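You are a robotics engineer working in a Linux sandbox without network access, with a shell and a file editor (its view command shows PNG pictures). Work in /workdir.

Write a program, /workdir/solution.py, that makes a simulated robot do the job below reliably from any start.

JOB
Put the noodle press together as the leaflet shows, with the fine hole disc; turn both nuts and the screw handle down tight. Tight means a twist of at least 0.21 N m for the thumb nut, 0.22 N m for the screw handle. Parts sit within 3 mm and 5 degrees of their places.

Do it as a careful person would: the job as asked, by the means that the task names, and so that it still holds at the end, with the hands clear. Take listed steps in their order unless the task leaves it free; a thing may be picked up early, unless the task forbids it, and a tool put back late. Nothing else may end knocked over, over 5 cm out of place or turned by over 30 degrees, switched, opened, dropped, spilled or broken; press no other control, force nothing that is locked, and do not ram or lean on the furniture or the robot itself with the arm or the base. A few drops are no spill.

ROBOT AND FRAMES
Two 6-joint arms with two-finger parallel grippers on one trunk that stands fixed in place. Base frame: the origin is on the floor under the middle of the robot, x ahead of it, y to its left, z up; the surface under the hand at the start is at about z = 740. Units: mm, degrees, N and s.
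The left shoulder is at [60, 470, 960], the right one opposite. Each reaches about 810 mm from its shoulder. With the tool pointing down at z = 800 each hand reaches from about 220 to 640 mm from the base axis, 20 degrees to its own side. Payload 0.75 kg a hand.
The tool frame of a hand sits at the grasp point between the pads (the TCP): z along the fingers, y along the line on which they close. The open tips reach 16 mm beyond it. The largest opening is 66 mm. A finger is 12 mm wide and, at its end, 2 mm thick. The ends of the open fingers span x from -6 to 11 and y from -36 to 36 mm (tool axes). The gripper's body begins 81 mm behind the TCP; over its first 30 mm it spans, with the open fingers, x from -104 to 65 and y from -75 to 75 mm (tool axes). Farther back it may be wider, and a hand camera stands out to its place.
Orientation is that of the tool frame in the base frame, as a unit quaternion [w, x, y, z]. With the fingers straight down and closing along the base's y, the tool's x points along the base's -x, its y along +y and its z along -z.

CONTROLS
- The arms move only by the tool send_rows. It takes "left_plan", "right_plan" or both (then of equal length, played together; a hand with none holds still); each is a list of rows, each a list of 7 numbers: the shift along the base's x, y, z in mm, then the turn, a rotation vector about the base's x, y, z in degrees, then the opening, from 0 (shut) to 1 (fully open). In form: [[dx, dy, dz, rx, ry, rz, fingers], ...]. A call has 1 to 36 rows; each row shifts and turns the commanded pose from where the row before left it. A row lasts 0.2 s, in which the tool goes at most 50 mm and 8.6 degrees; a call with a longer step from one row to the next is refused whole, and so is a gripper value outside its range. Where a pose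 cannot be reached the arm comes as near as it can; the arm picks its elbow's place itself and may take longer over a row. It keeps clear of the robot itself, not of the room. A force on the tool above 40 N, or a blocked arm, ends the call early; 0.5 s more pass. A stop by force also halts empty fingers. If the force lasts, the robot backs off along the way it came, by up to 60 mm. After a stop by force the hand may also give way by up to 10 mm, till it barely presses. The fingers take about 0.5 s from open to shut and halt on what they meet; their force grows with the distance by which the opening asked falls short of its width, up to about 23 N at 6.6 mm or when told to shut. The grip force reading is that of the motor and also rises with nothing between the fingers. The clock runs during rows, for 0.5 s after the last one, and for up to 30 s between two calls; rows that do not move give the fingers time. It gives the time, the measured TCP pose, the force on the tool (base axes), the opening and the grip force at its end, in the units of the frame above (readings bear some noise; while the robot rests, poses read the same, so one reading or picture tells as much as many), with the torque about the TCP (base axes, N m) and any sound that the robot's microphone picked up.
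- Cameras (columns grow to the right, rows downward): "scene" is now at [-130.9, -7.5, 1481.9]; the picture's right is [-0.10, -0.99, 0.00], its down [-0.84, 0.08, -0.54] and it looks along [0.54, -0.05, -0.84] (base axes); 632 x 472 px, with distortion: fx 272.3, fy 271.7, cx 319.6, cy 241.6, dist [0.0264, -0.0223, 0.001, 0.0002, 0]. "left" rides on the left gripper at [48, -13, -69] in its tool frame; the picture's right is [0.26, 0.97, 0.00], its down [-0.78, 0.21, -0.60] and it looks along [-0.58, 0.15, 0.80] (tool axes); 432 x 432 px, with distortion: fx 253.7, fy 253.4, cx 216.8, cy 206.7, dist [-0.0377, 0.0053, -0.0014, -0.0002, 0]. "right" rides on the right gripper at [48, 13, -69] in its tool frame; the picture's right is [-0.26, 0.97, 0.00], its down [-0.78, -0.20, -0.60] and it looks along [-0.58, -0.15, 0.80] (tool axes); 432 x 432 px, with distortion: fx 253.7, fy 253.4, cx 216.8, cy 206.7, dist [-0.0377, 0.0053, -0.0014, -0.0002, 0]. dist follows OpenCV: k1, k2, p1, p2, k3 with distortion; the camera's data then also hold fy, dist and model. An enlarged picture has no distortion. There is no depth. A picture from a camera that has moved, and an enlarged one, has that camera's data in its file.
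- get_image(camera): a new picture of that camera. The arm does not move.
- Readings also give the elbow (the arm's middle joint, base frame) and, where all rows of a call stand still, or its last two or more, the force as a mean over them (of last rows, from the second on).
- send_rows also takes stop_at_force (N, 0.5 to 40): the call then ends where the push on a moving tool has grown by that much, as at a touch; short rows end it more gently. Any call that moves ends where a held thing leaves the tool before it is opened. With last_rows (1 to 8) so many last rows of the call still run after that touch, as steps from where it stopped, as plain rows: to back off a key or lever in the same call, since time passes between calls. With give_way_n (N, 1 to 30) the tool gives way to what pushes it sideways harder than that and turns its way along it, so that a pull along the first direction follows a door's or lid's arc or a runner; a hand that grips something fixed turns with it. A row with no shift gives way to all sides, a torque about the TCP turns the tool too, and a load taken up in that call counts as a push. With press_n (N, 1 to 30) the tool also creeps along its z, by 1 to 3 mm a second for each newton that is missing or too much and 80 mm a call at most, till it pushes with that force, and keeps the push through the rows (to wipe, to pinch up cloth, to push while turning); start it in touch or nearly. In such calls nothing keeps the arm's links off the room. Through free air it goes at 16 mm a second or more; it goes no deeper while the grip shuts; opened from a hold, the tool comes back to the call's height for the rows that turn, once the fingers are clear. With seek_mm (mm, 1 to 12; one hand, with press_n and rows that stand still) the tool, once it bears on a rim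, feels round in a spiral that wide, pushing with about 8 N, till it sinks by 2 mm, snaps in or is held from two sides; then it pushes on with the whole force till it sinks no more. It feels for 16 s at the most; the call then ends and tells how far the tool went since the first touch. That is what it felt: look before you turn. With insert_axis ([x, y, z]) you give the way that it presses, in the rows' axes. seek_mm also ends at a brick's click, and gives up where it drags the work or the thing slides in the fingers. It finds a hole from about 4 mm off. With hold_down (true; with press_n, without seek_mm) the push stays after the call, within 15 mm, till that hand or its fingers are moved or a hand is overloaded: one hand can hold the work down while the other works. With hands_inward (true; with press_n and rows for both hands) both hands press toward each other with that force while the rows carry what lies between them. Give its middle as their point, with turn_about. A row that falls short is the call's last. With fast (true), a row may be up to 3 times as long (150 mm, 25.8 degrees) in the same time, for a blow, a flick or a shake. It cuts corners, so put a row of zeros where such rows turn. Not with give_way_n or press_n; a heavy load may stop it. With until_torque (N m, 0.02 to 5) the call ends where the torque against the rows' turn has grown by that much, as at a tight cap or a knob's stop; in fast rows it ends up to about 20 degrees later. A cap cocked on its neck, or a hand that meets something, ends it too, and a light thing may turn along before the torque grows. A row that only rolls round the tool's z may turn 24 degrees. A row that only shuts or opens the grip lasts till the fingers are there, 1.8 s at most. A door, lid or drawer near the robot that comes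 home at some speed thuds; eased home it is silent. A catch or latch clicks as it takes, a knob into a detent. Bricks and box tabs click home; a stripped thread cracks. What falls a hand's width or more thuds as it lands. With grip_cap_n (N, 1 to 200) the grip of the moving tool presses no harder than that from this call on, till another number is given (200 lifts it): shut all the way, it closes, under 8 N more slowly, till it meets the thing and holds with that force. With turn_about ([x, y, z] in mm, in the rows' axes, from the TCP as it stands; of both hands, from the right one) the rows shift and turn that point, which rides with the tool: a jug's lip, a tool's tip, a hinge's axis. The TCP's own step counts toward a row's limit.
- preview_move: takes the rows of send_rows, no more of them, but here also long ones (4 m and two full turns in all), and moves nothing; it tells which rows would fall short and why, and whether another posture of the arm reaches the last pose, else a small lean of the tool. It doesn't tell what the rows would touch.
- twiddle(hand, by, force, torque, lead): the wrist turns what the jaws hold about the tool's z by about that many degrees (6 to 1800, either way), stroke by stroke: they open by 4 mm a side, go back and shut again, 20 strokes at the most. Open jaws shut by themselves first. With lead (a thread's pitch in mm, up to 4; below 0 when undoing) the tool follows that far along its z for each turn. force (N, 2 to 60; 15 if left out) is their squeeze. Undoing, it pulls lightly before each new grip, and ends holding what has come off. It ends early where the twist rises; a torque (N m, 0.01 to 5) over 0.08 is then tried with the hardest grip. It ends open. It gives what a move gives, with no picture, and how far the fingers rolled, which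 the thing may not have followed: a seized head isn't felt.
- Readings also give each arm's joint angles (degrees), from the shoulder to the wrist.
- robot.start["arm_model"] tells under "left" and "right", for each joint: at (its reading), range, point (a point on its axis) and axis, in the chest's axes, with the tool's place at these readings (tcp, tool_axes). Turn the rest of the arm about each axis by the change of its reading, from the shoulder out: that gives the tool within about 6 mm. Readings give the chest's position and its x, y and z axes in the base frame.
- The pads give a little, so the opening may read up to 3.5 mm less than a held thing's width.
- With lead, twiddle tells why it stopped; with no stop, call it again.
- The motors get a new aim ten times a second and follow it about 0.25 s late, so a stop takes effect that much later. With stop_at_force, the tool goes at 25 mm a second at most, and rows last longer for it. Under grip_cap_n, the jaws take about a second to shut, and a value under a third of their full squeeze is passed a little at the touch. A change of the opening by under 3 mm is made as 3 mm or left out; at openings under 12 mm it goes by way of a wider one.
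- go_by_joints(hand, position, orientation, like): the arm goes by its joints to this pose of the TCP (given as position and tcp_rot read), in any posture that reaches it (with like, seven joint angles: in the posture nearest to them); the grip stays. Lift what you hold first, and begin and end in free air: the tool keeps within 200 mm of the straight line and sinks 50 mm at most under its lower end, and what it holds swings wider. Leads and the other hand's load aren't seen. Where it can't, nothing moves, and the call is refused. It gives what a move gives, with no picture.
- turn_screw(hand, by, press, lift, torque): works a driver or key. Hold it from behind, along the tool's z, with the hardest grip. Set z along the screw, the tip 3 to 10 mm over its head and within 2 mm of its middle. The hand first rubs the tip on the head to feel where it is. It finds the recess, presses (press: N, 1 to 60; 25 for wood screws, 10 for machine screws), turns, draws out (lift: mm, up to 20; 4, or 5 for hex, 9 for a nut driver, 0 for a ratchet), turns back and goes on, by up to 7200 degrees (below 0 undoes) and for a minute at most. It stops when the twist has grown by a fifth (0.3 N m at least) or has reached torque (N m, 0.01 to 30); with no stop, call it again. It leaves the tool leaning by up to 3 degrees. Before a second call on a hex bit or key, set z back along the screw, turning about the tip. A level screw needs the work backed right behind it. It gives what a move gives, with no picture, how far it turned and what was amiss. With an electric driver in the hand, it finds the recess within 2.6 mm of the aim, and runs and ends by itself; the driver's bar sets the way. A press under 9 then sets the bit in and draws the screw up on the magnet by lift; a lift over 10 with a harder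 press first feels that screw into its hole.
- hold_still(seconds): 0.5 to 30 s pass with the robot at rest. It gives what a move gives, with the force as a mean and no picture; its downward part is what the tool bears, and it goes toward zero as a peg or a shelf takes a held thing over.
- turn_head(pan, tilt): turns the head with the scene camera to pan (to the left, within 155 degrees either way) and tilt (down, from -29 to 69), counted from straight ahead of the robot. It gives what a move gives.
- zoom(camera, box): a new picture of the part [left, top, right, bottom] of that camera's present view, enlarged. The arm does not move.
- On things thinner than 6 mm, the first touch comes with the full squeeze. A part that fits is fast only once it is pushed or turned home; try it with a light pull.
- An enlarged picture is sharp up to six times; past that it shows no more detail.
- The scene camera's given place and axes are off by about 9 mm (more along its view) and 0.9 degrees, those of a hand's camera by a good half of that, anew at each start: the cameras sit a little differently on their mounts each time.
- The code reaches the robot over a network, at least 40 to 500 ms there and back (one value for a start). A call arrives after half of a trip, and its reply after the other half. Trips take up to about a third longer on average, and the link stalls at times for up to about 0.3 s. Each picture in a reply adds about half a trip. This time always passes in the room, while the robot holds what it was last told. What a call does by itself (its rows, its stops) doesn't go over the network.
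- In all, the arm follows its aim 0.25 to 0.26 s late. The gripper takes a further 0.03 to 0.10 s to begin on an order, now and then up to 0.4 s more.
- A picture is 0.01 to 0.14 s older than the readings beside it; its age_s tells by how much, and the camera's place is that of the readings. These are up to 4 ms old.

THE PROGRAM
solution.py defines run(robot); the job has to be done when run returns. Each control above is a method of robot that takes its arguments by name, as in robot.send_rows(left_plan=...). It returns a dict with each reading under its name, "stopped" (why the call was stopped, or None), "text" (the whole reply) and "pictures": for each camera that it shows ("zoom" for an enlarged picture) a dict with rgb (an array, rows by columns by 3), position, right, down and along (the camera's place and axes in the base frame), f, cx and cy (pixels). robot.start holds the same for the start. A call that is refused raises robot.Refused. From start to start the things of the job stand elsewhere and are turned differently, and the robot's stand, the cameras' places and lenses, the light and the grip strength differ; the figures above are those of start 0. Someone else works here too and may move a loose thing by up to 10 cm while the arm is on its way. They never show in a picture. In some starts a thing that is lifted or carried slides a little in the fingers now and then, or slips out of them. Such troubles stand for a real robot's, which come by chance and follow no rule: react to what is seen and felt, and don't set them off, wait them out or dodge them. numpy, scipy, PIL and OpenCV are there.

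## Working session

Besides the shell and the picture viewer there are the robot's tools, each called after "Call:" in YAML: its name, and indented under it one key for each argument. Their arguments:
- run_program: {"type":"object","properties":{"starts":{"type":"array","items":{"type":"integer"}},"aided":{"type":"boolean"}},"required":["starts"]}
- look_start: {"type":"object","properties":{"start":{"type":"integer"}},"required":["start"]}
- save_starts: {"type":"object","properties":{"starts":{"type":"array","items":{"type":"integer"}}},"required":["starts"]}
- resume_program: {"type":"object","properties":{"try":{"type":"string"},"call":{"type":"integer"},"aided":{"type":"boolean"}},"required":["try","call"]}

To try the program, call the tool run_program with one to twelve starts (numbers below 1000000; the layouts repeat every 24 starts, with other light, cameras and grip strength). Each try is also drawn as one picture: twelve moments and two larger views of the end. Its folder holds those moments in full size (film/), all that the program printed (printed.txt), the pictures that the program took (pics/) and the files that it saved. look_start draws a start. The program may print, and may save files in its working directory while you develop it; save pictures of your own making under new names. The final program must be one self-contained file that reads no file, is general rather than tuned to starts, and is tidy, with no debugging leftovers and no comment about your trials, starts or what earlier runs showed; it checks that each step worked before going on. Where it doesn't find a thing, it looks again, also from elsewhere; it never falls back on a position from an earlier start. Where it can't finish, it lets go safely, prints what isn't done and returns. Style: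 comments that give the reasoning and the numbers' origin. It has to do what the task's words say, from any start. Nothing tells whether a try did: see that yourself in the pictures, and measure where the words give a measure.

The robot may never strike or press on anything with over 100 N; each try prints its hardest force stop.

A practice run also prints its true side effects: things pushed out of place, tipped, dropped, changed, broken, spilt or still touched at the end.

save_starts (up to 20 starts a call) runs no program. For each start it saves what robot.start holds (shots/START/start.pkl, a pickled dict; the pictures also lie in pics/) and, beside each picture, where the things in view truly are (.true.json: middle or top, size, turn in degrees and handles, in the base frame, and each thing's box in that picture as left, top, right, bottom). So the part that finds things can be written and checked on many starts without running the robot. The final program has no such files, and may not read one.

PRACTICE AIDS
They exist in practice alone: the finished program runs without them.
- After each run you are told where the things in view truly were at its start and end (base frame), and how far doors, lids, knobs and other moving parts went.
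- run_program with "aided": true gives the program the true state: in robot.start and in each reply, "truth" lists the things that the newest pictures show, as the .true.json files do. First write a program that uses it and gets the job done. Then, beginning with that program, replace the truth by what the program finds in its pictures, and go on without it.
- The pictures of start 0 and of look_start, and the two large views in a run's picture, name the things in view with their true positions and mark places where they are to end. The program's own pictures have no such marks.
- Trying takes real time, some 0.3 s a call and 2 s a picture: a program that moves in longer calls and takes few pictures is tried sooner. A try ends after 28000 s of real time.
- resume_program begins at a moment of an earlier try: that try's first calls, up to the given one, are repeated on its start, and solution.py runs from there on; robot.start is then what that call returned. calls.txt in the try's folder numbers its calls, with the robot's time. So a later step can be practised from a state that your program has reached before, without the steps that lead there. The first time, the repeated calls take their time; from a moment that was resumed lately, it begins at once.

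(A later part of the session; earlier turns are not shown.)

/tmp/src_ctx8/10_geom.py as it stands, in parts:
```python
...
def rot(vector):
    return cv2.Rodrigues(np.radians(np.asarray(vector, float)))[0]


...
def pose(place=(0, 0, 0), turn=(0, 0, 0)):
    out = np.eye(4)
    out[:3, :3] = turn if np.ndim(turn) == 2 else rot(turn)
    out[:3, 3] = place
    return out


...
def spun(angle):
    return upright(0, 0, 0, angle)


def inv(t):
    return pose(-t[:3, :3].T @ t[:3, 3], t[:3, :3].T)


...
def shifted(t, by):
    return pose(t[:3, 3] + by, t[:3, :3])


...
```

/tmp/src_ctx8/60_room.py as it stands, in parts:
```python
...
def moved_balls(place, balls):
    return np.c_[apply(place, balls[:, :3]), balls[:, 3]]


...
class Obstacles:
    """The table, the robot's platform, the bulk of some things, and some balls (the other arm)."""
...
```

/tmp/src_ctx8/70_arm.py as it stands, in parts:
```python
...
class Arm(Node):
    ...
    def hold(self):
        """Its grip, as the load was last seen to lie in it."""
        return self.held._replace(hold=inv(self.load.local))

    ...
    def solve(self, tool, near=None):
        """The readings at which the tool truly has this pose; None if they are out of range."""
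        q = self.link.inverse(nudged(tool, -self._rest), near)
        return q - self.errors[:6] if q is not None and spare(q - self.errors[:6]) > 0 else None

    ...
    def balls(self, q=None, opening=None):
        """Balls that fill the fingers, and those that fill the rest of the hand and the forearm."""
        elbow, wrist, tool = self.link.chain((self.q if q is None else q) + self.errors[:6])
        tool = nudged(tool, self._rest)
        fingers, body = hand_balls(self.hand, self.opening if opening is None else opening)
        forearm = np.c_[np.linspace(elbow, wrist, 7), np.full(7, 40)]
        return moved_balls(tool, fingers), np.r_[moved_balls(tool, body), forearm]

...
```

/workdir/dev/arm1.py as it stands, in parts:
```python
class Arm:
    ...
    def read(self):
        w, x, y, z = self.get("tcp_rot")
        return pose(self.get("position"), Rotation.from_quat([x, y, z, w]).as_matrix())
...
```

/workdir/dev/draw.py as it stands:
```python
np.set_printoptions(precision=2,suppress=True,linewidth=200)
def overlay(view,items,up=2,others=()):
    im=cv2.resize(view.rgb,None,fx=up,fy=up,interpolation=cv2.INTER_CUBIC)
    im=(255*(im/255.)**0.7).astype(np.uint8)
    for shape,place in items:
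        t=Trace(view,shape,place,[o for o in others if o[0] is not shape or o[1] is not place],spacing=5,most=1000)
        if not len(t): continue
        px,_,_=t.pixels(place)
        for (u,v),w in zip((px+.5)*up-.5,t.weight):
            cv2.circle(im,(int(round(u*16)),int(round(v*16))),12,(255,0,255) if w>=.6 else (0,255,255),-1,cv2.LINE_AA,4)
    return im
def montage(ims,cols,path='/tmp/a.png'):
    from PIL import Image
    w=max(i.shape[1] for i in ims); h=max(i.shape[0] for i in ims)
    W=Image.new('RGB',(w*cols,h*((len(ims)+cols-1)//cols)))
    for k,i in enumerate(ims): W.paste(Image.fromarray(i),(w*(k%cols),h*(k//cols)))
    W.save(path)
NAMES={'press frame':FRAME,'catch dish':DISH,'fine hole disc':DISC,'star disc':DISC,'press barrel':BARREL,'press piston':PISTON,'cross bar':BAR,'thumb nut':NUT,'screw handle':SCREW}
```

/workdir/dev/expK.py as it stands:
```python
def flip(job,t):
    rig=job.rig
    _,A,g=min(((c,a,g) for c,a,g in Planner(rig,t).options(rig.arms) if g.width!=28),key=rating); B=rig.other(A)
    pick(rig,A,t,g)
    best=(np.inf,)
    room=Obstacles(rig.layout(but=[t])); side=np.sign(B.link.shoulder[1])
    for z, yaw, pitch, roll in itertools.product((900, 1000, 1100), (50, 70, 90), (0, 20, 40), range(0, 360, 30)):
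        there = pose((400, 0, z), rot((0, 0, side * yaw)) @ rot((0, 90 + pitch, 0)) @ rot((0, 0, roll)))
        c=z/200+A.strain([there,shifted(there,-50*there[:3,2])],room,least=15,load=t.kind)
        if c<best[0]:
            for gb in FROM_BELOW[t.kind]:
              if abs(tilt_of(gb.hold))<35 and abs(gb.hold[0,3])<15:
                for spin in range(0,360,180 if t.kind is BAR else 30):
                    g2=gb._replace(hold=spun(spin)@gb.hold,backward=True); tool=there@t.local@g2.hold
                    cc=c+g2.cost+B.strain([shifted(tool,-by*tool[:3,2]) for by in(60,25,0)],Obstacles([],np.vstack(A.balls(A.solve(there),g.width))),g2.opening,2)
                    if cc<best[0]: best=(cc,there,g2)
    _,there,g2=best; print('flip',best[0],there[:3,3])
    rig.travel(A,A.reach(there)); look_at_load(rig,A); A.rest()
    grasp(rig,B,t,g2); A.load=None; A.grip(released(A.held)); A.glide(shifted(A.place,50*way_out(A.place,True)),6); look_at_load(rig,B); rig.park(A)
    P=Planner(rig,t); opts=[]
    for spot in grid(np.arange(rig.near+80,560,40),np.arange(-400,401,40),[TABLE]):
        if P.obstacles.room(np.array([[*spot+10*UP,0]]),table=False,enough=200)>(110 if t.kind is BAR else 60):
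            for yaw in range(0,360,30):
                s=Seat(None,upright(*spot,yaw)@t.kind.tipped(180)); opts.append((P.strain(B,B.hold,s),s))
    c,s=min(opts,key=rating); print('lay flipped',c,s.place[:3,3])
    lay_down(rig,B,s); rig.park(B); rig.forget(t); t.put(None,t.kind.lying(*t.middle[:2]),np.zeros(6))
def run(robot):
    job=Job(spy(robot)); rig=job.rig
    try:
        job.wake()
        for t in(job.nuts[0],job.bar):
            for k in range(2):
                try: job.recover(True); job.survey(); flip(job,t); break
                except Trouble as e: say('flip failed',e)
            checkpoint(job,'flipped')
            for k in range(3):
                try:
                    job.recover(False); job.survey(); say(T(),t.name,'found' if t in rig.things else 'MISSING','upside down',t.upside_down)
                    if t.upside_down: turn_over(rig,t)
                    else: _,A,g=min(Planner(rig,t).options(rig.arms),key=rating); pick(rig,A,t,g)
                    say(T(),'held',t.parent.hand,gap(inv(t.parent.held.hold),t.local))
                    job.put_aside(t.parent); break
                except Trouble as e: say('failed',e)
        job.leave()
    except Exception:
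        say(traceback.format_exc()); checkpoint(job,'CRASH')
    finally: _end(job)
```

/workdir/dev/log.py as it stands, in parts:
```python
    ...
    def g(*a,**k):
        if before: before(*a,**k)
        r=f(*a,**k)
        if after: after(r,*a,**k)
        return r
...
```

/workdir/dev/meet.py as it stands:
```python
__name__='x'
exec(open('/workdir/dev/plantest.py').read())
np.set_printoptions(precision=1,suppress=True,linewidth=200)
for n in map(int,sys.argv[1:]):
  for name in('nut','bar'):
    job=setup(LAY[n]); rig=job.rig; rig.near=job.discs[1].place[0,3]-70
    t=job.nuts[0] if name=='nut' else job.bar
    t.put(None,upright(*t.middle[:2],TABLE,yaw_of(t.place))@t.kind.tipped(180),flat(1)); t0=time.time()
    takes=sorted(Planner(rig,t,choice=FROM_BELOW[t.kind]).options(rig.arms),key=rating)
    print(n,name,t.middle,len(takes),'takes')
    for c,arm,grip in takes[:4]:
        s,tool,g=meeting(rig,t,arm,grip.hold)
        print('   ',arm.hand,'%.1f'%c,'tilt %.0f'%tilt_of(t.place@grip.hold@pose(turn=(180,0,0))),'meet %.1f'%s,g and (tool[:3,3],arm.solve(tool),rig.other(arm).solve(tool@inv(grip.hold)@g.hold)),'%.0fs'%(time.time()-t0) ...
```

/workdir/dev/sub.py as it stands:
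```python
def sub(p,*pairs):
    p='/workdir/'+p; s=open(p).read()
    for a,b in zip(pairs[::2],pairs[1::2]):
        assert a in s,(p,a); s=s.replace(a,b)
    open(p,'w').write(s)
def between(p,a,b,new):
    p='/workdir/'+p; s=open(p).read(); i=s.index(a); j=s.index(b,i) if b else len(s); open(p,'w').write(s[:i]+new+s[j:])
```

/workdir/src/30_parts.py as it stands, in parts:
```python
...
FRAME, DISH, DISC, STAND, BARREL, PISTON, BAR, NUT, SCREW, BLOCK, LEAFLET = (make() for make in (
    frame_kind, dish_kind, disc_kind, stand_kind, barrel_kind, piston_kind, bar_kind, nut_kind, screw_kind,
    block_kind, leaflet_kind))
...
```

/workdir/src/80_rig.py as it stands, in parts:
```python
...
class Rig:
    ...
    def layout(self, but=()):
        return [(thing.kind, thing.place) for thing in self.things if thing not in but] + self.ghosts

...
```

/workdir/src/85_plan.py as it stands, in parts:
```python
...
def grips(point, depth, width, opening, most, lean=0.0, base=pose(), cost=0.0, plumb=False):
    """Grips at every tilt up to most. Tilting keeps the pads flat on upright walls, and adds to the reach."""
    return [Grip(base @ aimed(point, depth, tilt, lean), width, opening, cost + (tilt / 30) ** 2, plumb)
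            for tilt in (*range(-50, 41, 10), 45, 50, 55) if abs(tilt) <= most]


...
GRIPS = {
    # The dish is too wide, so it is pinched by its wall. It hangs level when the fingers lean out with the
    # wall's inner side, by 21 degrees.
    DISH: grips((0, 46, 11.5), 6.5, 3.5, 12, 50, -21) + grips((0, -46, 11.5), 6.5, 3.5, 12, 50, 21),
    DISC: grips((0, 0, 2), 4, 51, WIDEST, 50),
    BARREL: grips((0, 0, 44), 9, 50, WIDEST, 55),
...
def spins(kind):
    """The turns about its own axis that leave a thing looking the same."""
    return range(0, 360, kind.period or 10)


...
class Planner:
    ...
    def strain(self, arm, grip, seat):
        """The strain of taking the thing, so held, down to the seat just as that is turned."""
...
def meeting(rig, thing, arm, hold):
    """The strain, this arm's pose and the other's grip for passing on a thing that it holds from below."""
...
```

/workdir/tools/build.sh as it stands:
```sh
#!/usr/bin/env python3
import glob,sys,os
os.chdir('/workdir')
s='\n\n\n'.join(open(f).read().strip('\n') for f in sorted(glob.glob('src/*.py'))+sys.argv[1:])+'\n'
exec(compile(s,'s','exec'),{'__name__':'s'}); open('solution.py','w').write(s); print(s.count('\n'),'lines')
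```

```bash
cd /workdir && cat > /tmp/e.py <<'EOF'
exec(open('dev/sub.py').read())
between('src/85_plan.py','# A nut or the bar may land upside down.','def spins(kind)','''# A nut or the bar may land upside down. One hand then takes it from below and passes it to the other.
# On the bar, the two pairs of fingers need 2 cm between them.
FROM_BELOW = {NUT: grips((0, 0, -10), 4.5, 29.7, 46, 55, base=pose(turn=(180, 0, 0))),
              BAR: [grip for x in (0, -11, 11, -21, 21)
                    for grip in grips((x, 0, -5.5), 4.5, 30, 44, 50, base=pose(turn=(180, 0, 0)), cost=abs(abs(x) - 11) / 3)]}
FROM_ABOVE = {NUT: [GRIPS[NUT][0]._replace(hold=spun(spin) @ GRIPS[NUT][0].hold) for spin in range(0, 360, 30)],
              BAR: [grip for spin in (0, 180) for x in (0, -11, 11, -21, 21)
                    for grip in grips((x, 0, 8.5), 4.5, 30, 44, 0, base=spun(spin), cost=(x / 10) ** 2)]}


''')
between('src/85_plan.py','def meeting(rig','# ---------------------------------------------------------------- bringing the frame','''def meeting(rig, thing, arm, hold):
    """The strain, this arm's pose and the other's grip for passing on a thing that it holds from below."""
    other, best = rig.other(arm), (np.inf, None, None)
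    room, side = Obstacles(rig.layout(but=[thing])), np.sign(arm.link.shoulder[1])
    for z, yaw, pitch, roll in itertools.product((900, 1000, 1100), (50, 70, 90), (0, 20, 40), range(0, 360, 30)):
        there = pose((400, 0, z), rot((0, 0, side * yaw)) @ rot((0, 90 + pitch, 0)) @ rot((0, 0, roll)))
        way = [shifted(there, -by * there[:3, 2]) for by in (60, 25, 0)]
        cost = z / 200 + other.strain(way, room, least=25, load=thing.kind)  # the lower, the shorter a fall
        for grip in FROM_ABOVE[thing.kind] if cost < best[0] else ():
            place = there @ inv(grip.hold)
            tool = place @ hold
            total = cost + grip.cost + arm.strain([tool, shifted(tool, -50 * tool[:3, 2])], room, least=25, load=thing.kind)
            if total < best[0] and room.room(moved_balls(place, thing.kind.balls)) > 25:
                giver = Obstacles([], np.vstack(arm.balls(arm.solve(tool), grip.width)))
                total += max(other.strain(way, giver, opening, 2) for opening in (grip.opening, grip.width))
                best = min(best, (total, tool, grip._replace(backward=True)), key=rating)
    return best


''')
EOF
python /tmp/e.py; cat dev/sub.py; grep -n "def meeting" -B3 -A22 src/85_plan.py | tail -8
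python - <<'EOF'
s=open('/workdir/dev/expK.py').read()
s=s.replace("room,least=15,load=t.kind)","room,least=25,load=t.kind)")
s=s.replace("and abs(gb.hold[0,3])<15","")
s=s.replace("g2.opening,2)\n","g.width,2)+B.strain([shifted(tool,-by*tool[:3,2]) for by in(60,25,0)],room,least=25,load=t.kind)\n")
s=s.replace("if g.width!=28),key=rating)","if g.width!=28 and(t.kind is NUT or 7<abs(g.hold[0,3])<14)),key=rating)")
s=s.replace("(110 if t.kind is BAR else 60)","(55 if t.kind is BAR else 45)").replace("np.arange(-400,401,40)","np.arange(-520,521,40)")
s=s.replace("for t in(job.nuts[0],job.bar)","for t in(job.bar,)")
open('/workdir/dev/expK.py','w').write(s)
EOF
timeout 500 python dev/meet.py 3 1 9 && tools/build.sh dev/harness.py dev/log.py dev/expK.py
```

```text
def sub(p,*pairs):
    p='/workdir/'+p; s=open(p).read()
    for a,b in zip(pairs[::2],pairs[1::2]):
        assert a in s,(p,a); s=s.replace(a,b)
    open(p,'w').write(s)
def between(p,a,b,new):
    p='/workdir/'+p; s=open(p).read(); i=s.index(a); j=s.index(b,i) if b else len(s); open(p,'w').write(s[:i]+new+s[j:])
294-                best = min(best, (total, tool, grip._replace(backward=True)), key=rating)
295-    return best
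296-
297-
298-# ---------------------------------------------------------------- bringing the frame within reach
299-
300-# path holds the frame's poses; in_way the loose parts that lie on it.
301-Haul = collections.namedtuple("Haul", "cost arm post path in_way")
3 nut [ 323.4 -135.6  746.1] 15 takes
    right 0.5 tilt 0 meet 13.0 (array([ 407.2,  -19.7, 1090.3]), array([ 33.6,  37.3,  80.6, 114. ,  88. ,  59.2]), array([-46.8,  10.4,  94.3, -73.1,  22.8,  -9.8])) 1s
    right 1.0 tilt 10 meet 12.6 (array([ 409.1,  -21.1, 1095.6]), array([ 32.2,  36.1,  75. , 103. ,  85.9, -93.3]), array([-46.8,  10.4,  94.3, -73.1,  22.8, -39.8])) 2s
    right 1.3 tilt 10 meet 12.3 (array([ 407.8,  -21.4, 1091.8]), array([ 32.4,  33.8,  79.6, 104.2,  82.8,  64.6]), array([-46.8,  10.4,  94.3, -73.1,  22.8,  -9.8])) 3s
    right 1.6 tilt 20 meet 11.1 (array([ 412.7,  -16.8, 1089.8]), array([  33.1,   49.6,   57.5,  108.6,   98.8, -113.3]), array([-55.6,  13.5,  78.3,   6.9,  38.5, -99. ])) 3s
3 bar [ 445.6 -194.1  744.9] 55 takes
    right 0.7 tilt 0 meet 14.3 (array([ 424.1,  -20.5, 1099.6]), array([ 32.5,  39. ,  75.6, 113.3,  87.5, 122.7]), array([-46.8,  10.4,  94.3, -73.1,  22.8,  20.2])) 1s
    right 0.7 tilt 0 meet 14.2 (array([ 429. ,  -15.4, 1091.1]), array([ 32.7,  41. ,  73.5, 113.4,  87.4, -27.3]), array([-46.8,  10.4,  94.3, -73.1,  22.8,  -9.8])) 1s
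    right 0.9 tilt 10 meet 14.0 (array([ 387.5,  -26.4, 1079.8]), array([ 33.1,  38.2,  77.5, 105.1,  92.7, 121.4]), array([-46.8,  10.4,  94.3, -73.1,  22.8,  20.2])) 2s
    right 0.9 tilt 10 meet 13.7 (array([ 419.9,  -25.3, 1107.3]), array([ 31.1,  38. ,  69.8, 102.6,  87.8, 100. ]), array([-46.8,  10.4,  94.3, -73.1,  22.8,  50.2])) 2s
1 nut [ 553.4 -222.   746.1] 9 takes
    right 0.8 tilt 0 meet 13.0 (array([ 408.1,  -19.4, 1090.5]), array([ 33.6,  37.4,  80.3, 113.9,  87.9,  29.4]), array([-46.8,  10.4,  94.3, -73.1,  22.8,  20.2])) 1s
    right 1.3 tilt 10 meet 12.5 (array([ 407.8,  -21.4, 1091.8]), array([ 32.3,  35. ,  77.6, 103.5,  84.3,  75.4]), array([-46.8,  10.4,  94.3, -73.1,  22.8,  -9.8])) 2s
    right 1.4 tilt 10 meet 12.5 (array([ 408.5,  -21.4, 1095.8]), array([  32.2,   34.8,   77.1,  103.4,   84.2, -104. ]), array([-46.8,  10.4,  94.3, -73.1,  22.8,  -9.8])) 3s
    right 2.1 tilt 20 meet 11.1 (array([ 412.7,  -16.8, 1089.8]), array([  33.1,   49.6,   57.5,  108.6,   98.8, -113.3]), array([-55.6,  13.5,  78.3,   6.9,  38.5, -99. ])) 3s
1 bar [ 398.7 -305.2  744.9] 6 takes
    right 6.5 tilt 30 meet 10.7 (array([ 410.9,  -33.6, 1102.5]), array([  31. ,   36.4,   74.8,  104.2,   89.4, -135.1]), array([-55.6,  13.5,  78.3,   6.9,  38.5,  21. ])) 1s
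    right 7.3 tilt 40 meet 10.1 (array([ 411.5,  -33. , 1100.7]), array([30.6, 31.7, 77. , 96.7, 82.3, 47.9]), array([-55.6,  13.5,  78.3,   6.9,  38.5,  21. ])) 1s
    right 7.3 tilt 40 meet 10.4 (array([ 410.1,  -33.8, 1104.4]), array([  30.6,   31.2,   77.2,   96.6,   82.3, -131.7]), array([-55.6,  13.5,  78.3,   6.9,  38.5,  21. ])) 2s
    right 7.8 tilt 45 meet 10.0 (array([ 411.2,  -33.3, 1101.6]), array([30.7, 29.3, 77.8, 92.6, 78.8, 50.2]), array([-55.6,  13.5,  78.3,   6.9,  38.5,  21. ])) 2s
9 nut [ 420.9 -230.5  746.1] 9 takes
    right 0.6 tilt 0 meet 13.2 (array([ 407.8,  -19.5, 1090.4]), array([ 33.6,  37.4,  80.4, 114. ,  87.9,  39.3]), array([-46.8,  10.4,  94.3, -73.1,  22.8,  20.2])) 1s
    right 1.1 tilt 10 meet 12.4 (array([ 407.9,  -21.6, 1095.8]), array([  32.4,   33.5,   79.3,  104.1,   82.7, -114.8]), array([-46.8,  10.4,  94.3, -73.1,  22.8,  -9.8])) 2s
    right 1.3 tilt 10 meet 12.4 (array([ 407.8,  -21.4, 1091.8]), array([ 32.6,  32.8,  81.5, 105.3,  81.4,  53.7]), array([-46.8,  10.4,  94.3, -73.1,  22.8,  -9.8])) 3s
    right 1.7 tilt 20 meet 11.1 (array([ 412.7,  -16.8, 1089.8]), array([  33.1,   49.6,   57.5,  108.6,   98.8, -113.3]), array([-55.6,  13.5,  78.3,   6.9,  38.5, -99. ])) 4s
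9 bar [ 533.7 -235.8  744.9] 55 takes
    right 0.7 tilt 0 meet 14.3 (array([ 424.1,  -20.5, 1099.6]), array([ 32.5,  39. ,  75.6, 113.3,  87.5, 122.7]), array([-46.8,  10.4,  94.3, -73.1,  22.8,  20.2])) 1s
    right 0.8 tilt 0 meet 14.2 (array([ 429. ,  -15.4, 1091.1]), array([ 32.7,  41. ,  73.5, 113.4,  87.4, -27.3]), array([-46.8,  10.4,  94.3, -73.1,  22.8,  -9.8])) 2s
    right 0.9 tilt 10 meet 13.1 (array([412.4, -30.3, 996.5]), array([ 33.6,  59.7,  64. , 116.5, 107.1,  33.9]), array([-55.6,  17.1,  92.5,  12.1,  20.9,  15.1])) 2s
    right 1.0 tilt 10 meet 14.0 (array([ 387.5,  -26.4, 1079.8]), array([ 33.1,  38.2,  77.5, 105.1,  92.7, 121.4]), array([-46.8,  10.4,  94.3, -73.1,  22.8,  20.2])) 3s
3047 lines
```

Call:
run_program:
  starts: [3,9,7,0]
  aided: true

```text
start 3: the program ran to its end; ended at 323 s after 174 calls; force stops 0; side effects: none; picture: runs/041_start3/film.png
truly, at the start (base frame, mm): press frame middle [455.0, 49.0, 850.0], turned 86.0 degrees; catch dish middle [471.0, 416.0, 748.0], turned 177.0 degrees; fine hole disc middle [349.0, 285.0, 753.0], turned -104.0 degrees; press barrel middle [457.0, 273.0, 770.0], turned -92.0 degrees; press piston middle [628.0, -211.0, 777.0], turned -84.0 degrees; cross bar middle [446.0, -194.0, 751.0], turned -78.0 degrees; thumb nut middle [323.0, -136.0, 748.0], turned 81.0 degrees; thumb nut middle [327.0, -39.0, 748.0], turned -52.0 degrees; screw handle middle [339.0, -240.0, 752.0], turned 17.0 degrees; star disc middle [350.0, 190.0, 753.0], turned -90.0 degrees; noodle press leaflet middle [672.0, 79.0, 873.0], turned -82.0 degrees
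truly, at the end (base frame, mm): press frame middle [455.0, 49.0, 850.0], turned 86.0 degrees; catch dish middle [471.0, 416.0, 748.0], turned 177.0 degrees; fine hole disc middle [349.0, 285.0, 753.0], turned -104.0 degrees; press barrel middle [457.0, 273.0, 770.0], turned -92.0 degrees; press piston middle [628.0, -211.0, 777.0], turned -84.0 degrees; cross bar middle [482.0, -275.0, 751.0], turned 60.0 degrees; thumb nut middle [323.0, -136.0, 748.0], turned 81.0 degrees; thumb nut middle [327.0, -39.0, 748.0], turned -52.0 degrees; screw handle middle [339.0, -240.0, 752.0], turned 17.0 degrees
[132 t=215] bar found upside down True
[165 t=301] held right [-0.2  0.  -0.  -0.2 -0.5  0.3]
lay bar; turnover bar; lay bar
[174 t=322] END cpu 37 rss 335 pending ['dish', 'disc', 'barrel', 'piston', 'bar', 'first nut', 'second nut', 'screw']

start 9: the program ran to its end; ended at 267 s after 165 calls; force stops 0; side effects: none; picture: runs/041_start9/film.png
truly, at the start (base frame, mm): press frame middle [514.0, 57.0, 850.0], turned -57.0 degrees; catch dish middle [483.0, 297.0, 748.0], turned 82.0 degrees; fine hole disc middle [350.0, 290.0, 753.0], turned -90.0 degrees; press barrel middle [607.0, 240.0, 770.0], turned -119.0 degrees; press piston middle [319.0, -102.0, 777.0], turned -174.0 degrees; cross bar middle [534.0, -236.0, 751.0], turned -99.0 degrees; thumb nut middle [421.0, -231.0, 748.0], turned 79.0 degrees; thumb nut middle [623.0, -307.0, 748.0], turned 156.0 degrees; screw handle middle [426.0, -121.0, 752.0], turned -174.0 degrees; star disc middle [350.0, 190.0, 753.0], turned -90.0 degrees
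truly, at the end (base frame, mm): press frame middle [514.0, 57.0, 850.0], turned -57.0 degrees; catch dish middle [483.0, 297.0, 748.0], turned 82.0 degrees; fine hole disc middle [350.0, 290.0, 753.0], turned -90.0 degrees; press barrel middle [607.0, 240.0, 770.0], turned -119.0 degrees; press piston middle [319.0, -102.0, 777.0], turned -174.0 degrees; cross bar middle [494.0, -311.0, 751.0], turned -160.0 degrees; thumb nut middle [421.0, -231.0, 748.0], turned 79.0 degrees; thumb nut middle [623.0, -307.0, 748.0], turned 156.0 degrees; screw handle middle [426.0, -121.0, 752.0], turned -174.0 degrees
[119 t=171] bar found upside down True
[155 t=249] held right [-2.6 -0.2  0.3 -0.7 -0.5 -0.2]
lay bar; turnover bar; lay bar
[165 t=267] END cpu 39 rss 278 pending ['dish', 'disc', 'barrel', 'piston', 'bar', 'first nut', 'second nut', 'screw']

start 7: the program ran to its end; ended at 265 s after 168 calls; force stops 0; side effects: none; picture: runs/041_start7/film.png
truly, at the start (base frame, mm): press frame middle [366.0, -89.0, 850.0], turned -173.0 degrees; catch dish middle [463.0, 290.0, 748.0], turned 50.0 degrees; fine hole disc middle [300.0, 240.0, 753.0], turned -90.0 degrees; press barrel middle [402.0, 42.0, 770.0], turned 158.0 degrees; press piston middle [296.0, -452.0, 777.0], turned 172.0 degrees; cross bar middle [437.0, -454.0, 751.0], turned -44.0 degrees; thumb nut middle [566.0, -155.0, 748.0], turned 167.0 degrees; thumb nut middle [368.0, -301.0, 748.0], turned -25.0 degrees; screw handle middle [511.0, -291.0, 752.0], turned 34.0 degrees; star disc middle [300.0, 140.0, 753.0], turned -90.0 degrees; noodle press leaflet middle [723.0, -64.0, 873.0], turned -92.0 degrees
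truly, at the end (base frame, mm): press frame middle [366.0, -89.0, 850.0], turned -173.0 degrees; catch dish middle [463.0, 290.0, 748.0], turned 50.0 degrees; fine hole disc middle [300.0, 240.0, 753.0], turned -90.0 degrees; press barrel middle [402.0, 42.0, 770.0], turned 158.0 degrees; press piston middle [296.0, -452.0, 777.0], turned 172.0 degrees; cross bar middle [450.0, -418.0, 751.0], turned 180.0 degrees; thumb nut middle [566.0, -155.0, 748.0], turned 167.0 degrees; thumb nut middle [368.0, -301.0, 748.0], turned -25.0 degrees; screw handle middle [511.0, -291.0, 752.0], turned 34.0 degrees
[120 t=165] bar found upside down True
[159 t=248] held right [-0.6 -0.1  1.9 -0.2 -0.   0.3]
lay bar; turnover bar; lay bar
[168 t=265] END cpu 36 rss 306 pending ['dish', 'disc', 'barrel', 'piston', 'bar', 'first nut', 'second nut', 'screw']

start 0: the program ran to its end; ended at 282 s after 181 calls; force stops 0; side effects: none; picture: runs/041_start0/film.png
truly, at the start (base frame, mm): press frame middle [466.0, -44.0, 850.0], turned -123.0 degrees; catch dish middle [427.0, 390.0, 748.0], turned -143.0 degrees; fine hole disc middle [300.0, 240.0, 753.0], turned -90.0 degrees; press barrel middle [298.0, 62.0, 770.0], turned 52.0 degrees; press piston middle [324.0, -210.0, 777.0], turned 111.0 degrees; cross bar middle [456.0, -425.0, 751.0], turned -172.0 degrees; thumb nut middle [421.0, -228.0, 748.0], turned 3.0 degrees; thumb nut middle [317.0, -88.0, 748.0], turned -164.0 degrees; screw handle middle [289.0, -315.0, 752.0], turned 161.0 degrees; star disc middle [300.0, 140.0, 753.0], turned -90.0 degrees
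truly, at the end (base frame, mm): press frame middle [466.0, -44.0, 850.0], turned -123.0 degrees; catch dish middle [427.0, 390.0, 748.0], turned -143.0 degrees; fine hole disc middle [300.0, 240.0, 753.0], turned -90.0 degrees; press barrel middle [298.0, 62.0, 770.0], turned 52.0 degrees; press piston middle [324.0, -210.0, 777.0], turned 111.0 degrees; cross bar middle [476.0, -315.0, 751.0], turned 20.0 degrees; thumb nut middle [421.0, -228.0, 748.0], turned 3.0 degrees; thumb nut middle [317.0, -88.0, 748.0], turned -164.0 degrees; screw handle middle [289.0, -315.0, 752.0], turned 161.0 degrees
[107 t=164] bar found upside down True
failed a thing slipped out of the fingers
[136 t=196] bar found upside down True
[172 t=266] held right [ 0.2 -0.2 -0.4  0.1  0.8  0. ]
lay bar; turnover bar; !122 a thing slipped out of the fingers; turnover bar; lay bar
[181 t=282] END cpu 41 rss 258 pending ['dish', 'disc', 'barrel', 'piston', 'bar', 'first nut', 'second nut', 'screw']
```

```bash
cd /workdir
rm -rf /tmp/src_ctx9; cp -r src /tmp/src_ctx9; tools/build.sh dev/harness.py dev/log.py && python tools/names.py | head
```

```text
2998 lines
unused local count in _add
unused local low in hand_balls
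unused local r in hand_balls
unused local along in eased
unused local back in settle
unused local view in look
unused local loose in hauls
unused local lane in hauls
unused local move in layout_after
unused local there in pinch
```

Call:
run_program:
  starts: [5,27,35,48,49,50,52,54,55,56]
  aided: true

```text
start 5: the program ran to its end; ended at 1876 s after 1258 calls; force stops 9, the hardest at 40 N; side effects: none; picture: runs/042_start5/film.png
truly, at the start (base frame, mm): press frame middle [504.0, 248.0, 850.0], turned 4.0 degrees; catch dish middle [501.0, 454.0, 748.0], turned -2.0 degrees; fine hole disc middle [352.0, 489.0, 753.0], turned -84.0 degrees; press barrel middle [357.0, 291.0, 770.0], turned -90.0 degrees; press piston middle [466.0, 119.0, 777.0], turned 162.0 degrees; cross bar middle [567.0, -83.0, 751.0], turned -53.0 degrees; thumb nut middle [309.0, 210.0, 748.0], turned 83.0 degrees; thumb nut middle [357.0, -85.0, 748.0], turned 50.0 degrees; screw handle middle [339.0, -240.0, 752.0], turned -30.0 degrees; star disc middle [350.0, 390.0, 753.0], turned -90.0 degrees
truly, at the end (base frame, mm): press frame middle [451.0, 507.0, 850.0], turned 61.0 degrees; catch dish middle [451.0, 507.0, 762.0], turned 95.0 degrees; fine hole disc middle [450.0, 507.0, 816.0], turned -74.0 degrees; press barrel middle [443.0, 511.0, 851.0], turned 67.0 degrees; press piston middle [441.0, 512.0, 847.0], turned -120.0 degrees; cross bar middle [450.0, 508.0, 941.0], turned 61.0 degrees; thumb nut middle [487.0, 572.0, 952.0], turned 81.0 degrees; thumb nut middle [414.0, 441.0, 952.0], turned -64.0 degrees; screw handle middle [450.0, 508.0, 945.0], turned 105.0 degrees; star disc middle [350.0, 390.0, 753.0], turned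 -90.0 degrees
lay barrel; haul left 40; pull; dish@1.4; [dish]; [disc]; [barrel]; [piston]; !314 the left hand met something; !315 the left hand met something; lay bar; !316 the left hand met something; SETDOWN bar; !317 the left hand met something; !318 the left hand met something; !319 the left hand met something; lay bar; !320 the left hand met something; SETDOWN bar; !321 the left hand met something; !322 the left hand met something; !323 the left hand met something; lay bar; !324 the left hand met something; SETDOWN bar; [bar]; lay first nut; 0.32; [first nut]; 0.23; 0.11; 0.16; 0.32; [second nut]; lay screw; 0.31; [screw]; !973 the dish is not where it was put; sweep; !1001 the dish is not where it was; !1032 the dish has slid in the fingers; lay dish; !1089 the dish has slid in the fingers; lay dish; !1145 the dish is no longer in the fingers; !1175 the dish is not where it was put; sweep; !1203 the dish is not where it was; dish@1.2; [dish]
[1258 t=1876] END cpu 206 rss 289 pending []

start 27: the program ran to its end; ended at 1653 s after 1061 calls; force stops 0; side effects: none; picture: runs/042_start27/film.png
truly, at the start (base frame, mm): press frame middle [455.0, 49.0, 850.0], turned 86.0 degrees; catch dish middle [471.0, 415.0, 748.0], turned 177.0 degrees; fine hole disc middle [350.0, 285.0, 753.0], turned -104.0 degrees; press barrel middle [457.0, 273.0, 770.0], turned -92.0 degrees; press piston middle [628.0, -212.0, 777.0], turned -84.0 degrees; cross bar middle [446.0, -194.0, 751.0], turned -78.0 degrees; thumb nut middle [323.0, -136.0, 748.0], turned 81.0 degrees; thumb nut middle [327.0, -39.0, 748.0], turned -52.0 degrees; screw handle middle [339.0, -240.0, 752.0], turned 17.0 degrees; star disc middle [350.0, 190.0, 753.0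], turned -90.0 degrees; noodle press leaflet middle [672.0, 78.0, 873.0], turned -82.0 degrees
truly, at the end (base frame, mm): press frame middle [452.0, 237.0, 850.0], turned 88.0 degrees; catch dish middle [453.0, 237.0, 762.0], turned -87.0 degrees; fine hole disc middle [452.0, 237.0, 816.0], turned -134.0 degrees; press barrel middle [453.0, 236.0, 848.0], turned -119.0 degrees; press piston middle [453.0, 236.0, 855.0], turned -18.0 degrees; cross bar middle [452.0, 236.0, 941.0], turned -92.0 degrees; thumb nut middle [455.0, 312.0, 952.0], turned -109.0 degrees; thumb nut middle [449.0, 162.0, 952.0], turned -20.0 degrees; screw handle middle [452.0, 236.0, 945.0], turned -121.0 degrees
lay barrel; haul left 200; pull; pull; !138 the dish is not where it was; dish@2.5; dish@2.5; dish@0.4; [dish]; [disc]; [barrel]; lay piston; [piston]; lay bar; [bar]; 0.34; [first nut]; lay second nut; !668 a thing slipped out of the fingers; turnover second nut; lay second nut; 0.32; [second nut]; lay screw; 0.33; [screw]; dish@0.9; [dish]
[1061 t=1653] END cpu 226 rss 269 pending []

start 35: the program ran to its end; ended at 1588 s after 965 calls; force stops 0; side effects: none; picture: runs/042_start35/film.png
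truly, at the start (base frame, mm): press frame middle [465.0, 244.0, 850.0], turned -151.0 degrees; catch dish middle [545.0, 419.0, 748.0], turned 81.0 degrees; fine hole disc middle [300.0, 440.0, 753.0], turned -90.0 degrees; press barrel middle [377.0, 68.0, 770.0], turned 92.0 degrees; press piston middle [346.0, -277.0, 777.0], turned -156.0 degrees; cross bar middle [474.0, -224.0, 751.0], turned 124.0 degrees; thumb nut middle [503.0, -14.0, 748.0], turned 78.0 degrees; thumb nut middle [470.0, 89.0, 748.0], turned -151.0 degrees; screw handle middle [398.0, -42.0, 752.0], turned -59.0 degrees; star disc middle [300.0, 340.0, 753.0], turned -90.0 degrees
truly, at the end (base frame, mm): press frame middle [464.0, 246.0, 850.0], turned -150.0 degrees; catch dish middle [466.0, 244.0, 762.0], turned 79.0 degrees; fine hole disc middle [464.0, 246.0, 816.0], turned -90.0 degrees; press barrel middle [463.0, 246.0, 848.0], turned -154.0 degrees; press piston middle [464.0, 245.0, 855.0], turned -131.0 degrees; cross bar middle [463.0, 246.0, 941.0], turned -149.0 degrees; thumb nut middle [399.0, 208.0, 952.0], turned 76.0 degrees; thumb nut middle [529.0, 284.0, 952.0], turned -179.0 degrees; screw handle middle [463.0, 246.0, 945.0], turned 78.0 degrees; star disc middle [300.0, 340.0, 753.0], turned -90.0 degrees
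dish@1.6; dish@3.0; dish@2.1; [dish]; [disc]; [barrel]; lay piston; [piston]; lay bar; [bar]; lay first nut; 0.36; [first nut]; 0.35; [second nut]; lay screw; 0.34; [screw]; dish@1.8; [dish]
[965 t=1588] END cpu 121 rss 291 pending []

start 48: the program ran to its end; ended at 1340 s after 889 calls; force stops 0; side effects: none; picture: runs/042_start48/film.png
truly, at the start (base frame, mm): press frame middle [466.0, -44.0, 850.0], turned -123.0 degrees; catch dish middle [427.0, 390.0, 748.0], turned -143.0 degrees; fine hole disc middle [300.0, 240.0, 753.0], turned -90.0 degrees; press barrel middle [298.0, 62.0, 770.0], turned 52.0 degrees; press piston middle [324.0, -210.0, 777.0], turned 111.0 degrees; cross bar middle [456.0, -425.0, 751.0], turned -172.0 degrees; thumb nut middle [421.0, -228.0, 748.0], turned 3.0 degrees; thumb nut middle [317.0, -88.0, 748.0], turned -164.0 degrees; screw handle middle [289.0, -315.0, 752.0], turned 161.0 degrees; star disc middle [300.0, 140.0, 753.0], turned -90.0 degrees; noodle press leaflet middle [743.0, -51.0, 873.0], turned -91.0 degrees
truly, at the end (base frame, mm): press frame middle [329.0, -88.0, 850.0], turned -170.0 degrees; catch dish middle [330.0, -87.0, 762.0], turned 31.0 degrees; fine hole disc middle [330.0, -87.0, 816.0], turned 50.0 degrees; press barrel middle [330.0, -88.0, 848.0], turned -25.0 degrees; press piston middle [330.0, -89.0, 855.0], turned 94.0 degrees; cross bar middle [330.0, -88.0, 941.0], turned -170.0 degrees; thumb nut middle [403.0, -75.0, 952.0], turned 84.0 degrees; thumb nut middle [255.0, -100.0, 952.0], turned 161.0 degrees; screw handle middle [330.0, -88.0, 945.0], turned 143.0 degrees
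lay first nut; haul right 190; pull; pull; lay dish; dish@1.5; [dish]; [disc]; [barrel]; [piston]; [bar]; 0.32; [first nut]; 0.19; 0.33; [second nut]; 0.32; [screw]; dish@1.7; [dish]
[889 t=1340] END cpu 210 rss 287 pending []

start 49: the program ran to its end; ended at 1194 s after 660 calls; force stops 0; side effects: none; picture: runs/042_start49/film.png
truly, at the start (base frame, mm): press frame middle [390.0, 58.0, 850.0], turned 7.0 degrees; catch dish middle [620.0, 393.0, 748.0], turned -11.0 degrees; fine hole disc middle [354.0, 294.0, 753.0], turned -82.0 degrees; press barrel middle [558.0, 169.0, 770.0], turned -99.0 degrees; press piston middle [359.0, -69.0, 777.0], turned 86.0 degrees; cross bar middle [398.0, -306.0, 751.0], turned 117.0 degrees; thumb nut middle [553.0, -223.0, 748.0], turned -153.0 degrees; thumb nut middle [489.0, -177.0, 748.0], turned 157.0 degrees; screw handle middle [536.0, -85.0, 752.0], turned -69.0 degrees; star disc middle [350.0, 190.0, 753.0], turned -90.0 degrees; noodle press leaflet middle [723.0, -108.0, 873.0], turned -88.0 degrees
truly, at the end (base frame, mm): press frame middle [334.0, -93.0, 850.0], turned 77.0 degrees; catch dish middle [334.0, -92.0, 762.0], turned -48.0 degrees; fine hole disc middle [335.0, -97.0, 826.0], turned 132.0 degrees; press barrel middle [558.0, 169.0, 770.0], turned -99.0 degrees; press piston middle [506.0, -317.0, 777.0], turned 41.0 degrees; cross bar middle [398.0, -306.0, 751.0], turned 117.0 degrees; thumb nut middle [553.0, -223.0, 748.0], turned -153.0 degrees; thumb nut middle [489.0, -177.0, 748.0], turned 157.0 degrees; screw handle middle [536.0, -85.0, 752.0], turned -69.0 degrees
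lay piston; haul right 230; pull; pull; lay dish; dish@1.1; [dish]; disc@1.5; !274 the disc does not sit right; disc@0.9; !309 neither hand gets the disc to its place; disc@1.7; !344 neither hand gets the disc to its place; disc@1.9; !379 neither hand gets the disc to its place; disc@2.3; !414 neither hand gets the disc to its place; disc@2.4; !449 neither hand gets the disc to its place; disc@2.2; !484 neither hand gets the disc to its place; disc@2.3; !519 neither hand gets the disc to its place; disc@2.2; !554 neither hand gets the disc to its place; disc@2.5; !589 neither hand gets the disc to its place; disc@2.4; !624 neither hand gets the disc to its place; disc@2.5; !659 neither hand gets the disc to its place; !659 neither hand gets the disc to its place
[660 t=1194] END cpu 370 rss 275 pending ['disc', 'barrel', 'piston', 'bar', 'first nut', 'second nut', 'screw']

start 50: the program ran to its end; ended at 995 s after 604 calls; force stops 5, the hardest at 49 N; side effects: none; picture: runs/042_start50/film.png
truly, at the start (base frame, mm): press frame middle [492.0, 72.0, 850.0], turned -56.0 degrees; catch dish middle [597.0, 384.0, 748.0], turned 99.0 degrees; fine hole disc middle [403.0, 335.0, 753.0], turned -95.0 degrees; press barrel middle [661.0, 207.0, 770.0], turned -179.0 degrees; press piston middle [445.0, -98.0, 777.0], turned 94.0 degrees; cross bar middle [619.0, -207.0, 751.0], turned -112.0 degrees; thumb nut middle [521.0, -314.0, 748.0], turned -154.0 degrees; thumb nut middle [649.0, 52.0, 748.0], turned -13.0 degrees; screw handle middle [335.0, -87.0, 752.0], turned 21.0 degrees; star disc middle [400.0, 240.0, 753.0], turned -90.0 degrees
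truly, at the end (base frame, mm): press frame middle [335.0, 56.0, 849.0], turned 13.0 degrees; catch dish middle [371.0, -58.0, 748.0], turned 36.0 degrees; fine hole disc middle [336.0, 57.0, 815.0], turned -102.0 degrees; press barrel middle [335.0, 57.0, 847.0], turned 135.0 degrees; press piston middle [335.0, 58.0, 854.0], turned -169.0 degrees; cross bar middle [332.0, 57.0, 940.0], turned 13.0 degrees; thumb nut middle [521.0, -314.0, 748.0], turned -154.0 degrees; thumb nut middle [649.0, 52.0, 748.0], turned -13.0 degrees; screw handle middle [329.0, -104.0, 752.0], turned 39.0 degrees; star disc middle [400.0, 240.0, 753.0], turned -90.0 degrees
haul left 170; pull; pull; dish@1.5; dish@3.6; dish@0.8; [dish]; !241 a thing slipped out of the fingers; [disc]; [barrel]; [piston]; !422 the right hand met something; !423 the right hand met something; lay bar; !470 the right hand met something; !471 the right hand met something; !472 a thing slipped out of the fingers; sweep; turnover bar; !501 the left hand met something; turnover bar; !520 the right hand met something; turnover bar; !541 the bar is not where it was; turnover bar; !558 the bar cannot be turned over; turnover bar; !574 the bar cannot be turned over; turnover bar; !589 the bar cannot be turned over; turnover bar; !604 the bar cannot be turned over; !604 the bar cannot be turned over
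[604 t=968] END cpu 236 rss 287 pending ['bar', 'first nut', 'second nut', 'screw']

start 52: the program ran to its end; ended at 1779 s after 1032 calls; force stops 0; side effects: none; picture: runs/042_start52/film.png
truly, at the start (base frame, mm): press frame middle [477.0, -5.0, 850.0], turned -112.0 degrees; catch dish middle [452.0, 225.0, 748.0], turned -71.0 degrees; fine hole disc middle [294.0, 147.0, 753.0], turned -89.0 degrees; press barrel middle [353.0, -212.0, 770.0], turned -157.0 degrees; press piston middle [308.0, -38.0, 777.0], turned 84.0 degrees; cross bar middle [457.0, -530.0, 751.0], turned -163.0 degrees; thumb nut middle [431.0, -238.0, 748.0], turned 84.0 degrees; thumb nut middle [488.0, -189.0, 748.0], turned 164.0 degrees; screw handle middle [373.0, -331.0, 752.0], turned -75.0 degrees; star disc middle [300.0, 40.0, 753.0], turned -90.0 degrees; noodle press leaflet middle [739.0, -91.0, 873.0], turned -97.0 degrees
truly, at the end (base frame, mm): press frame middle [321.0, -95.0, 850.0], turned -151.0 degrees; catch dish middle [321.0, -94.0, 762.0], turned 142.0 degrees; fine hole disc middle [322.0, -96.0, 816.0], turned 118.0 degrees; press barrel middle [322.0, -96.0, 848.0], turned 135.0 degrees; press piston middle [322.0, -95.0, 855.0], turned 63.0 degrees; cross bar middle [321.0, -96.0, 941.0], turned -151.0 degrees; thumb nut middle [387.0, -59.0, 952.0], turned 105.0 degrees; thumb nut middle [255.0, -132.0, 952.0], turned -166.0 degrees; screw handle middle [321.0, -96.0, 945.0], turned -40.0 degrees
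lay piston; haul right 210; pull; pull; dish@2.5; dish@1.8; dish@2.4; dish@0.7; [dish]; [disc]; [barrel]; [piston]; [bar]; 0.33; [first nut]; 0.34; [second nut]; 0.38; [screw]; dish@2.8; dish@0.1; [dish]
[1032 t=1779] END cpu 171 rss 329 pending []

start 54: the program ran to its end; ended at 1626 s after 1076 calls; force stops 0; side effects: none; picture: runs/042_start54/film.png
truly, at the start (base frame, mm): press frame middle [498.0, -227.0, 850.0], turned 177.0 degrees; catch dish middle [488.0, 131.0, 748.0], turned -154.0 degrees; fine hole disc middle [353.0, 89.0, 753.0], turned -94.0 degrees; press barrel middle [339.0, 157.0, 770.0], turned -1.0 degrees; press piston middle [439.0, -91.0, 777.0], turned 174.0 degrees; cross bar middle [483.0, -483.0, 751.0], turned -129.0 degrees; thumb nut middle [356.0, -186.0, 748.0], turned 46.0 degrees; thumb nut middle [643.0, -285.0, 748.0], turned 173.0 degrees; screw handle middle [328.0, -431.0, 752.0], turned -120.0 degrees; star disc middle [350.0, -10.0, 753.0], turned -90.0 degrees
truly, at the end (base frame, mm): press frame middle [459.0, -269.0, 850.0], turned -155.0 degrees; catch dish middle [459.0, -270.0, 762.0], turned -107.0 degrees; fine hole disc middle [459.0, -269.0, 816.0], turned -54.0 degrees; press barrel middle [458.0, -269.0, 848.0], turned 46.0 degrees; press piston middle [458.0, -269.0, 855.0], turned 161.0 degrees; cross bar middle [460.0, -270.0, 941.0], turned -155.0 degrees; thumb nut middle [391.0, -301.0, 952.0], turned -40.0 degrees; thumb nut middle [527.0, -238.0, 952.0], turned -166.0 degrees; screw handle middle [460.0, -270.0, 945.0], turned 61.0 degrees
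haul right 90; pull; !128 a thing slipped out of the fingers; dish@1.1; [dish]; [disc]; [barrel]; [piston]; [bar]; 0.37; [first nut]; lay second nut; 0.34; [second nut]; 0.31; [screw]; dish@2.3; !939 a thing slipped out of the fingers; backout; !976 a thing slipped out of the fingers; backout; dish@4.0; dish@0.6; [dish]
[1076 t=1626] END cpu 145 rss 318 pending []

start 55: the program ran to its end; ended at 1227 s after 821 calls; force stops 0; side effects: none; picture: runs/042_start55/film.png
truly, at the start (base frame, mm): press frame middle [366.0, -89.0, 850.0], turned -173.0 degrees; catch dish middle [463.0, 290.0, 748.0], turned 50.0 degrees; fine hole disc middle [300.0, 240.0, 753.0], turned -90.0 degrees; press barrel middle [402.0, 42.0, 770.0], turned 158.0 degrees; press piston middle [296.0, -452.0, 777.0], turned 172.0 degrees; cross bar middle [437.0, -454.0, 751.0], turned -44.0 degrees; thumb nut middle [566.0, -155.0, 748.0], turned 167.0 degrees; thumb nut middle [368.0, -301.0, 748.0], turned -25.0 degrees; screw handle middle [511.0, -291.0, 752.0], turned 34.0 degrees; star disc middle [300.0, 140.0, 753.0], turned -90.0 degrees; noodle press leaflet middle [723.0, -64.0, 873.0], turned -92.0 degrees
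truly, at the end (base frame, mm): press frame middle [366.0, -89.0, 850.0], turned -173.0 degrees; catch dish middle [366.0, -87.0, 762.0], turned 18.0 degrees; fine hole disc middle [367.0, -89.0, 816.0], turned 48.0 degrees; press barrel middle [366.0, -90.0, 848.0], turned 79.0 degrees; press piston middle [367.0, -91.0, 855.0], turned -141.0 degrees; cross bar middle [367.0, -90.0, 941.0], turned 7.0 degrees; thumb nut middle [291.0, -99.0, 952.0], turned 145.0 degrees; thumb nut middle [440.0, -80.0, 952.0], turned -105.0 degrees; screw handle middle [367.0, -90.0, 945.0], turned 157.0 degrees
!73 the dish is not where it was; lay dish; dish@1.3; [dish]; [disc]; [barrel]; [piston]; [bar]; 0.36; [first nut]; 0.37; [second nut]; 0.35; [screw]; dish@0.8; [dish]
[821 t=1227] END cpu 121 rss 319 pending []

start 56: the program ran to its end; ended at 1733 s after 864 calls; force stops 0; side effects: none; picture: runs/042_start56/film.png
truly, at the start (base frame, mm): press frame middle [469.0, 40.0, 850.0], turned -112.0 degrees; catch dish middle [478.0, 424.0, 748.0], turned -123.0 degrees; fine hole disc middle [305.0, 291.0, 753.0], turned -91.0 degrees; press barrel middle [455.0, 256.0, 770.0], turned 177.0 degrees; press piston middle [524.0, -154.0, 777.0], turned -167.0 degrees; cross bar middle [528.0, -400.0, 751.0], turned -153.0 degrees; thumb nut middle [346.0, -171.0, 748.0], turned 15.0 degrees; thumb nut middle [371.0, -362.0, 748.0], turned -34.0 degrees; screw handle middle [464.0, -249.0, 752.0], turned -1.0 degrees; star disc middle [300.0, 190.0, 753.0], turned -90.0 degrees
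truly, at the end (base frame, mm): press frame middle [350.0, -113.0, 850.0], turned -130.0 degrees; catch dish middle [349.0, -113.0, 762.0], turned 157.0 degrees; fine hole disc middle [350.0, -113.0, 816.0], turned 91.0 degrees; press barrel middle [351.0, -113.0, 848.0], turned -18.0 degrees; press piston middle [351.0, -113.0, 855.0], turned -160.0 degrees; cross bar middle [349.0, -114.0, 941.0], turned -130.0 degrees; thumb nut middle [301.0, -171.0, 952.0], turned -47.0 degrees; thumb nut middle [398.0, -56.0, 952.0], turned 111.0 degrees; screw handle middle [349.0, -114.0, 945.0], turned -59.0 degrees
lay first nut; haul right 210; pull; pull; !137 the dish is not where it was; lay dish; dish@0.7; [dish]; [disc]; [barrel]; [piston]; [bar]; 0.26; 0.40; [first nut]; 0.26; 0.36; [second nut]; 0.34; [screw]; dish@0.8; [dish]
[864 t=1733] END cpu 191 rss 244 pending []
```

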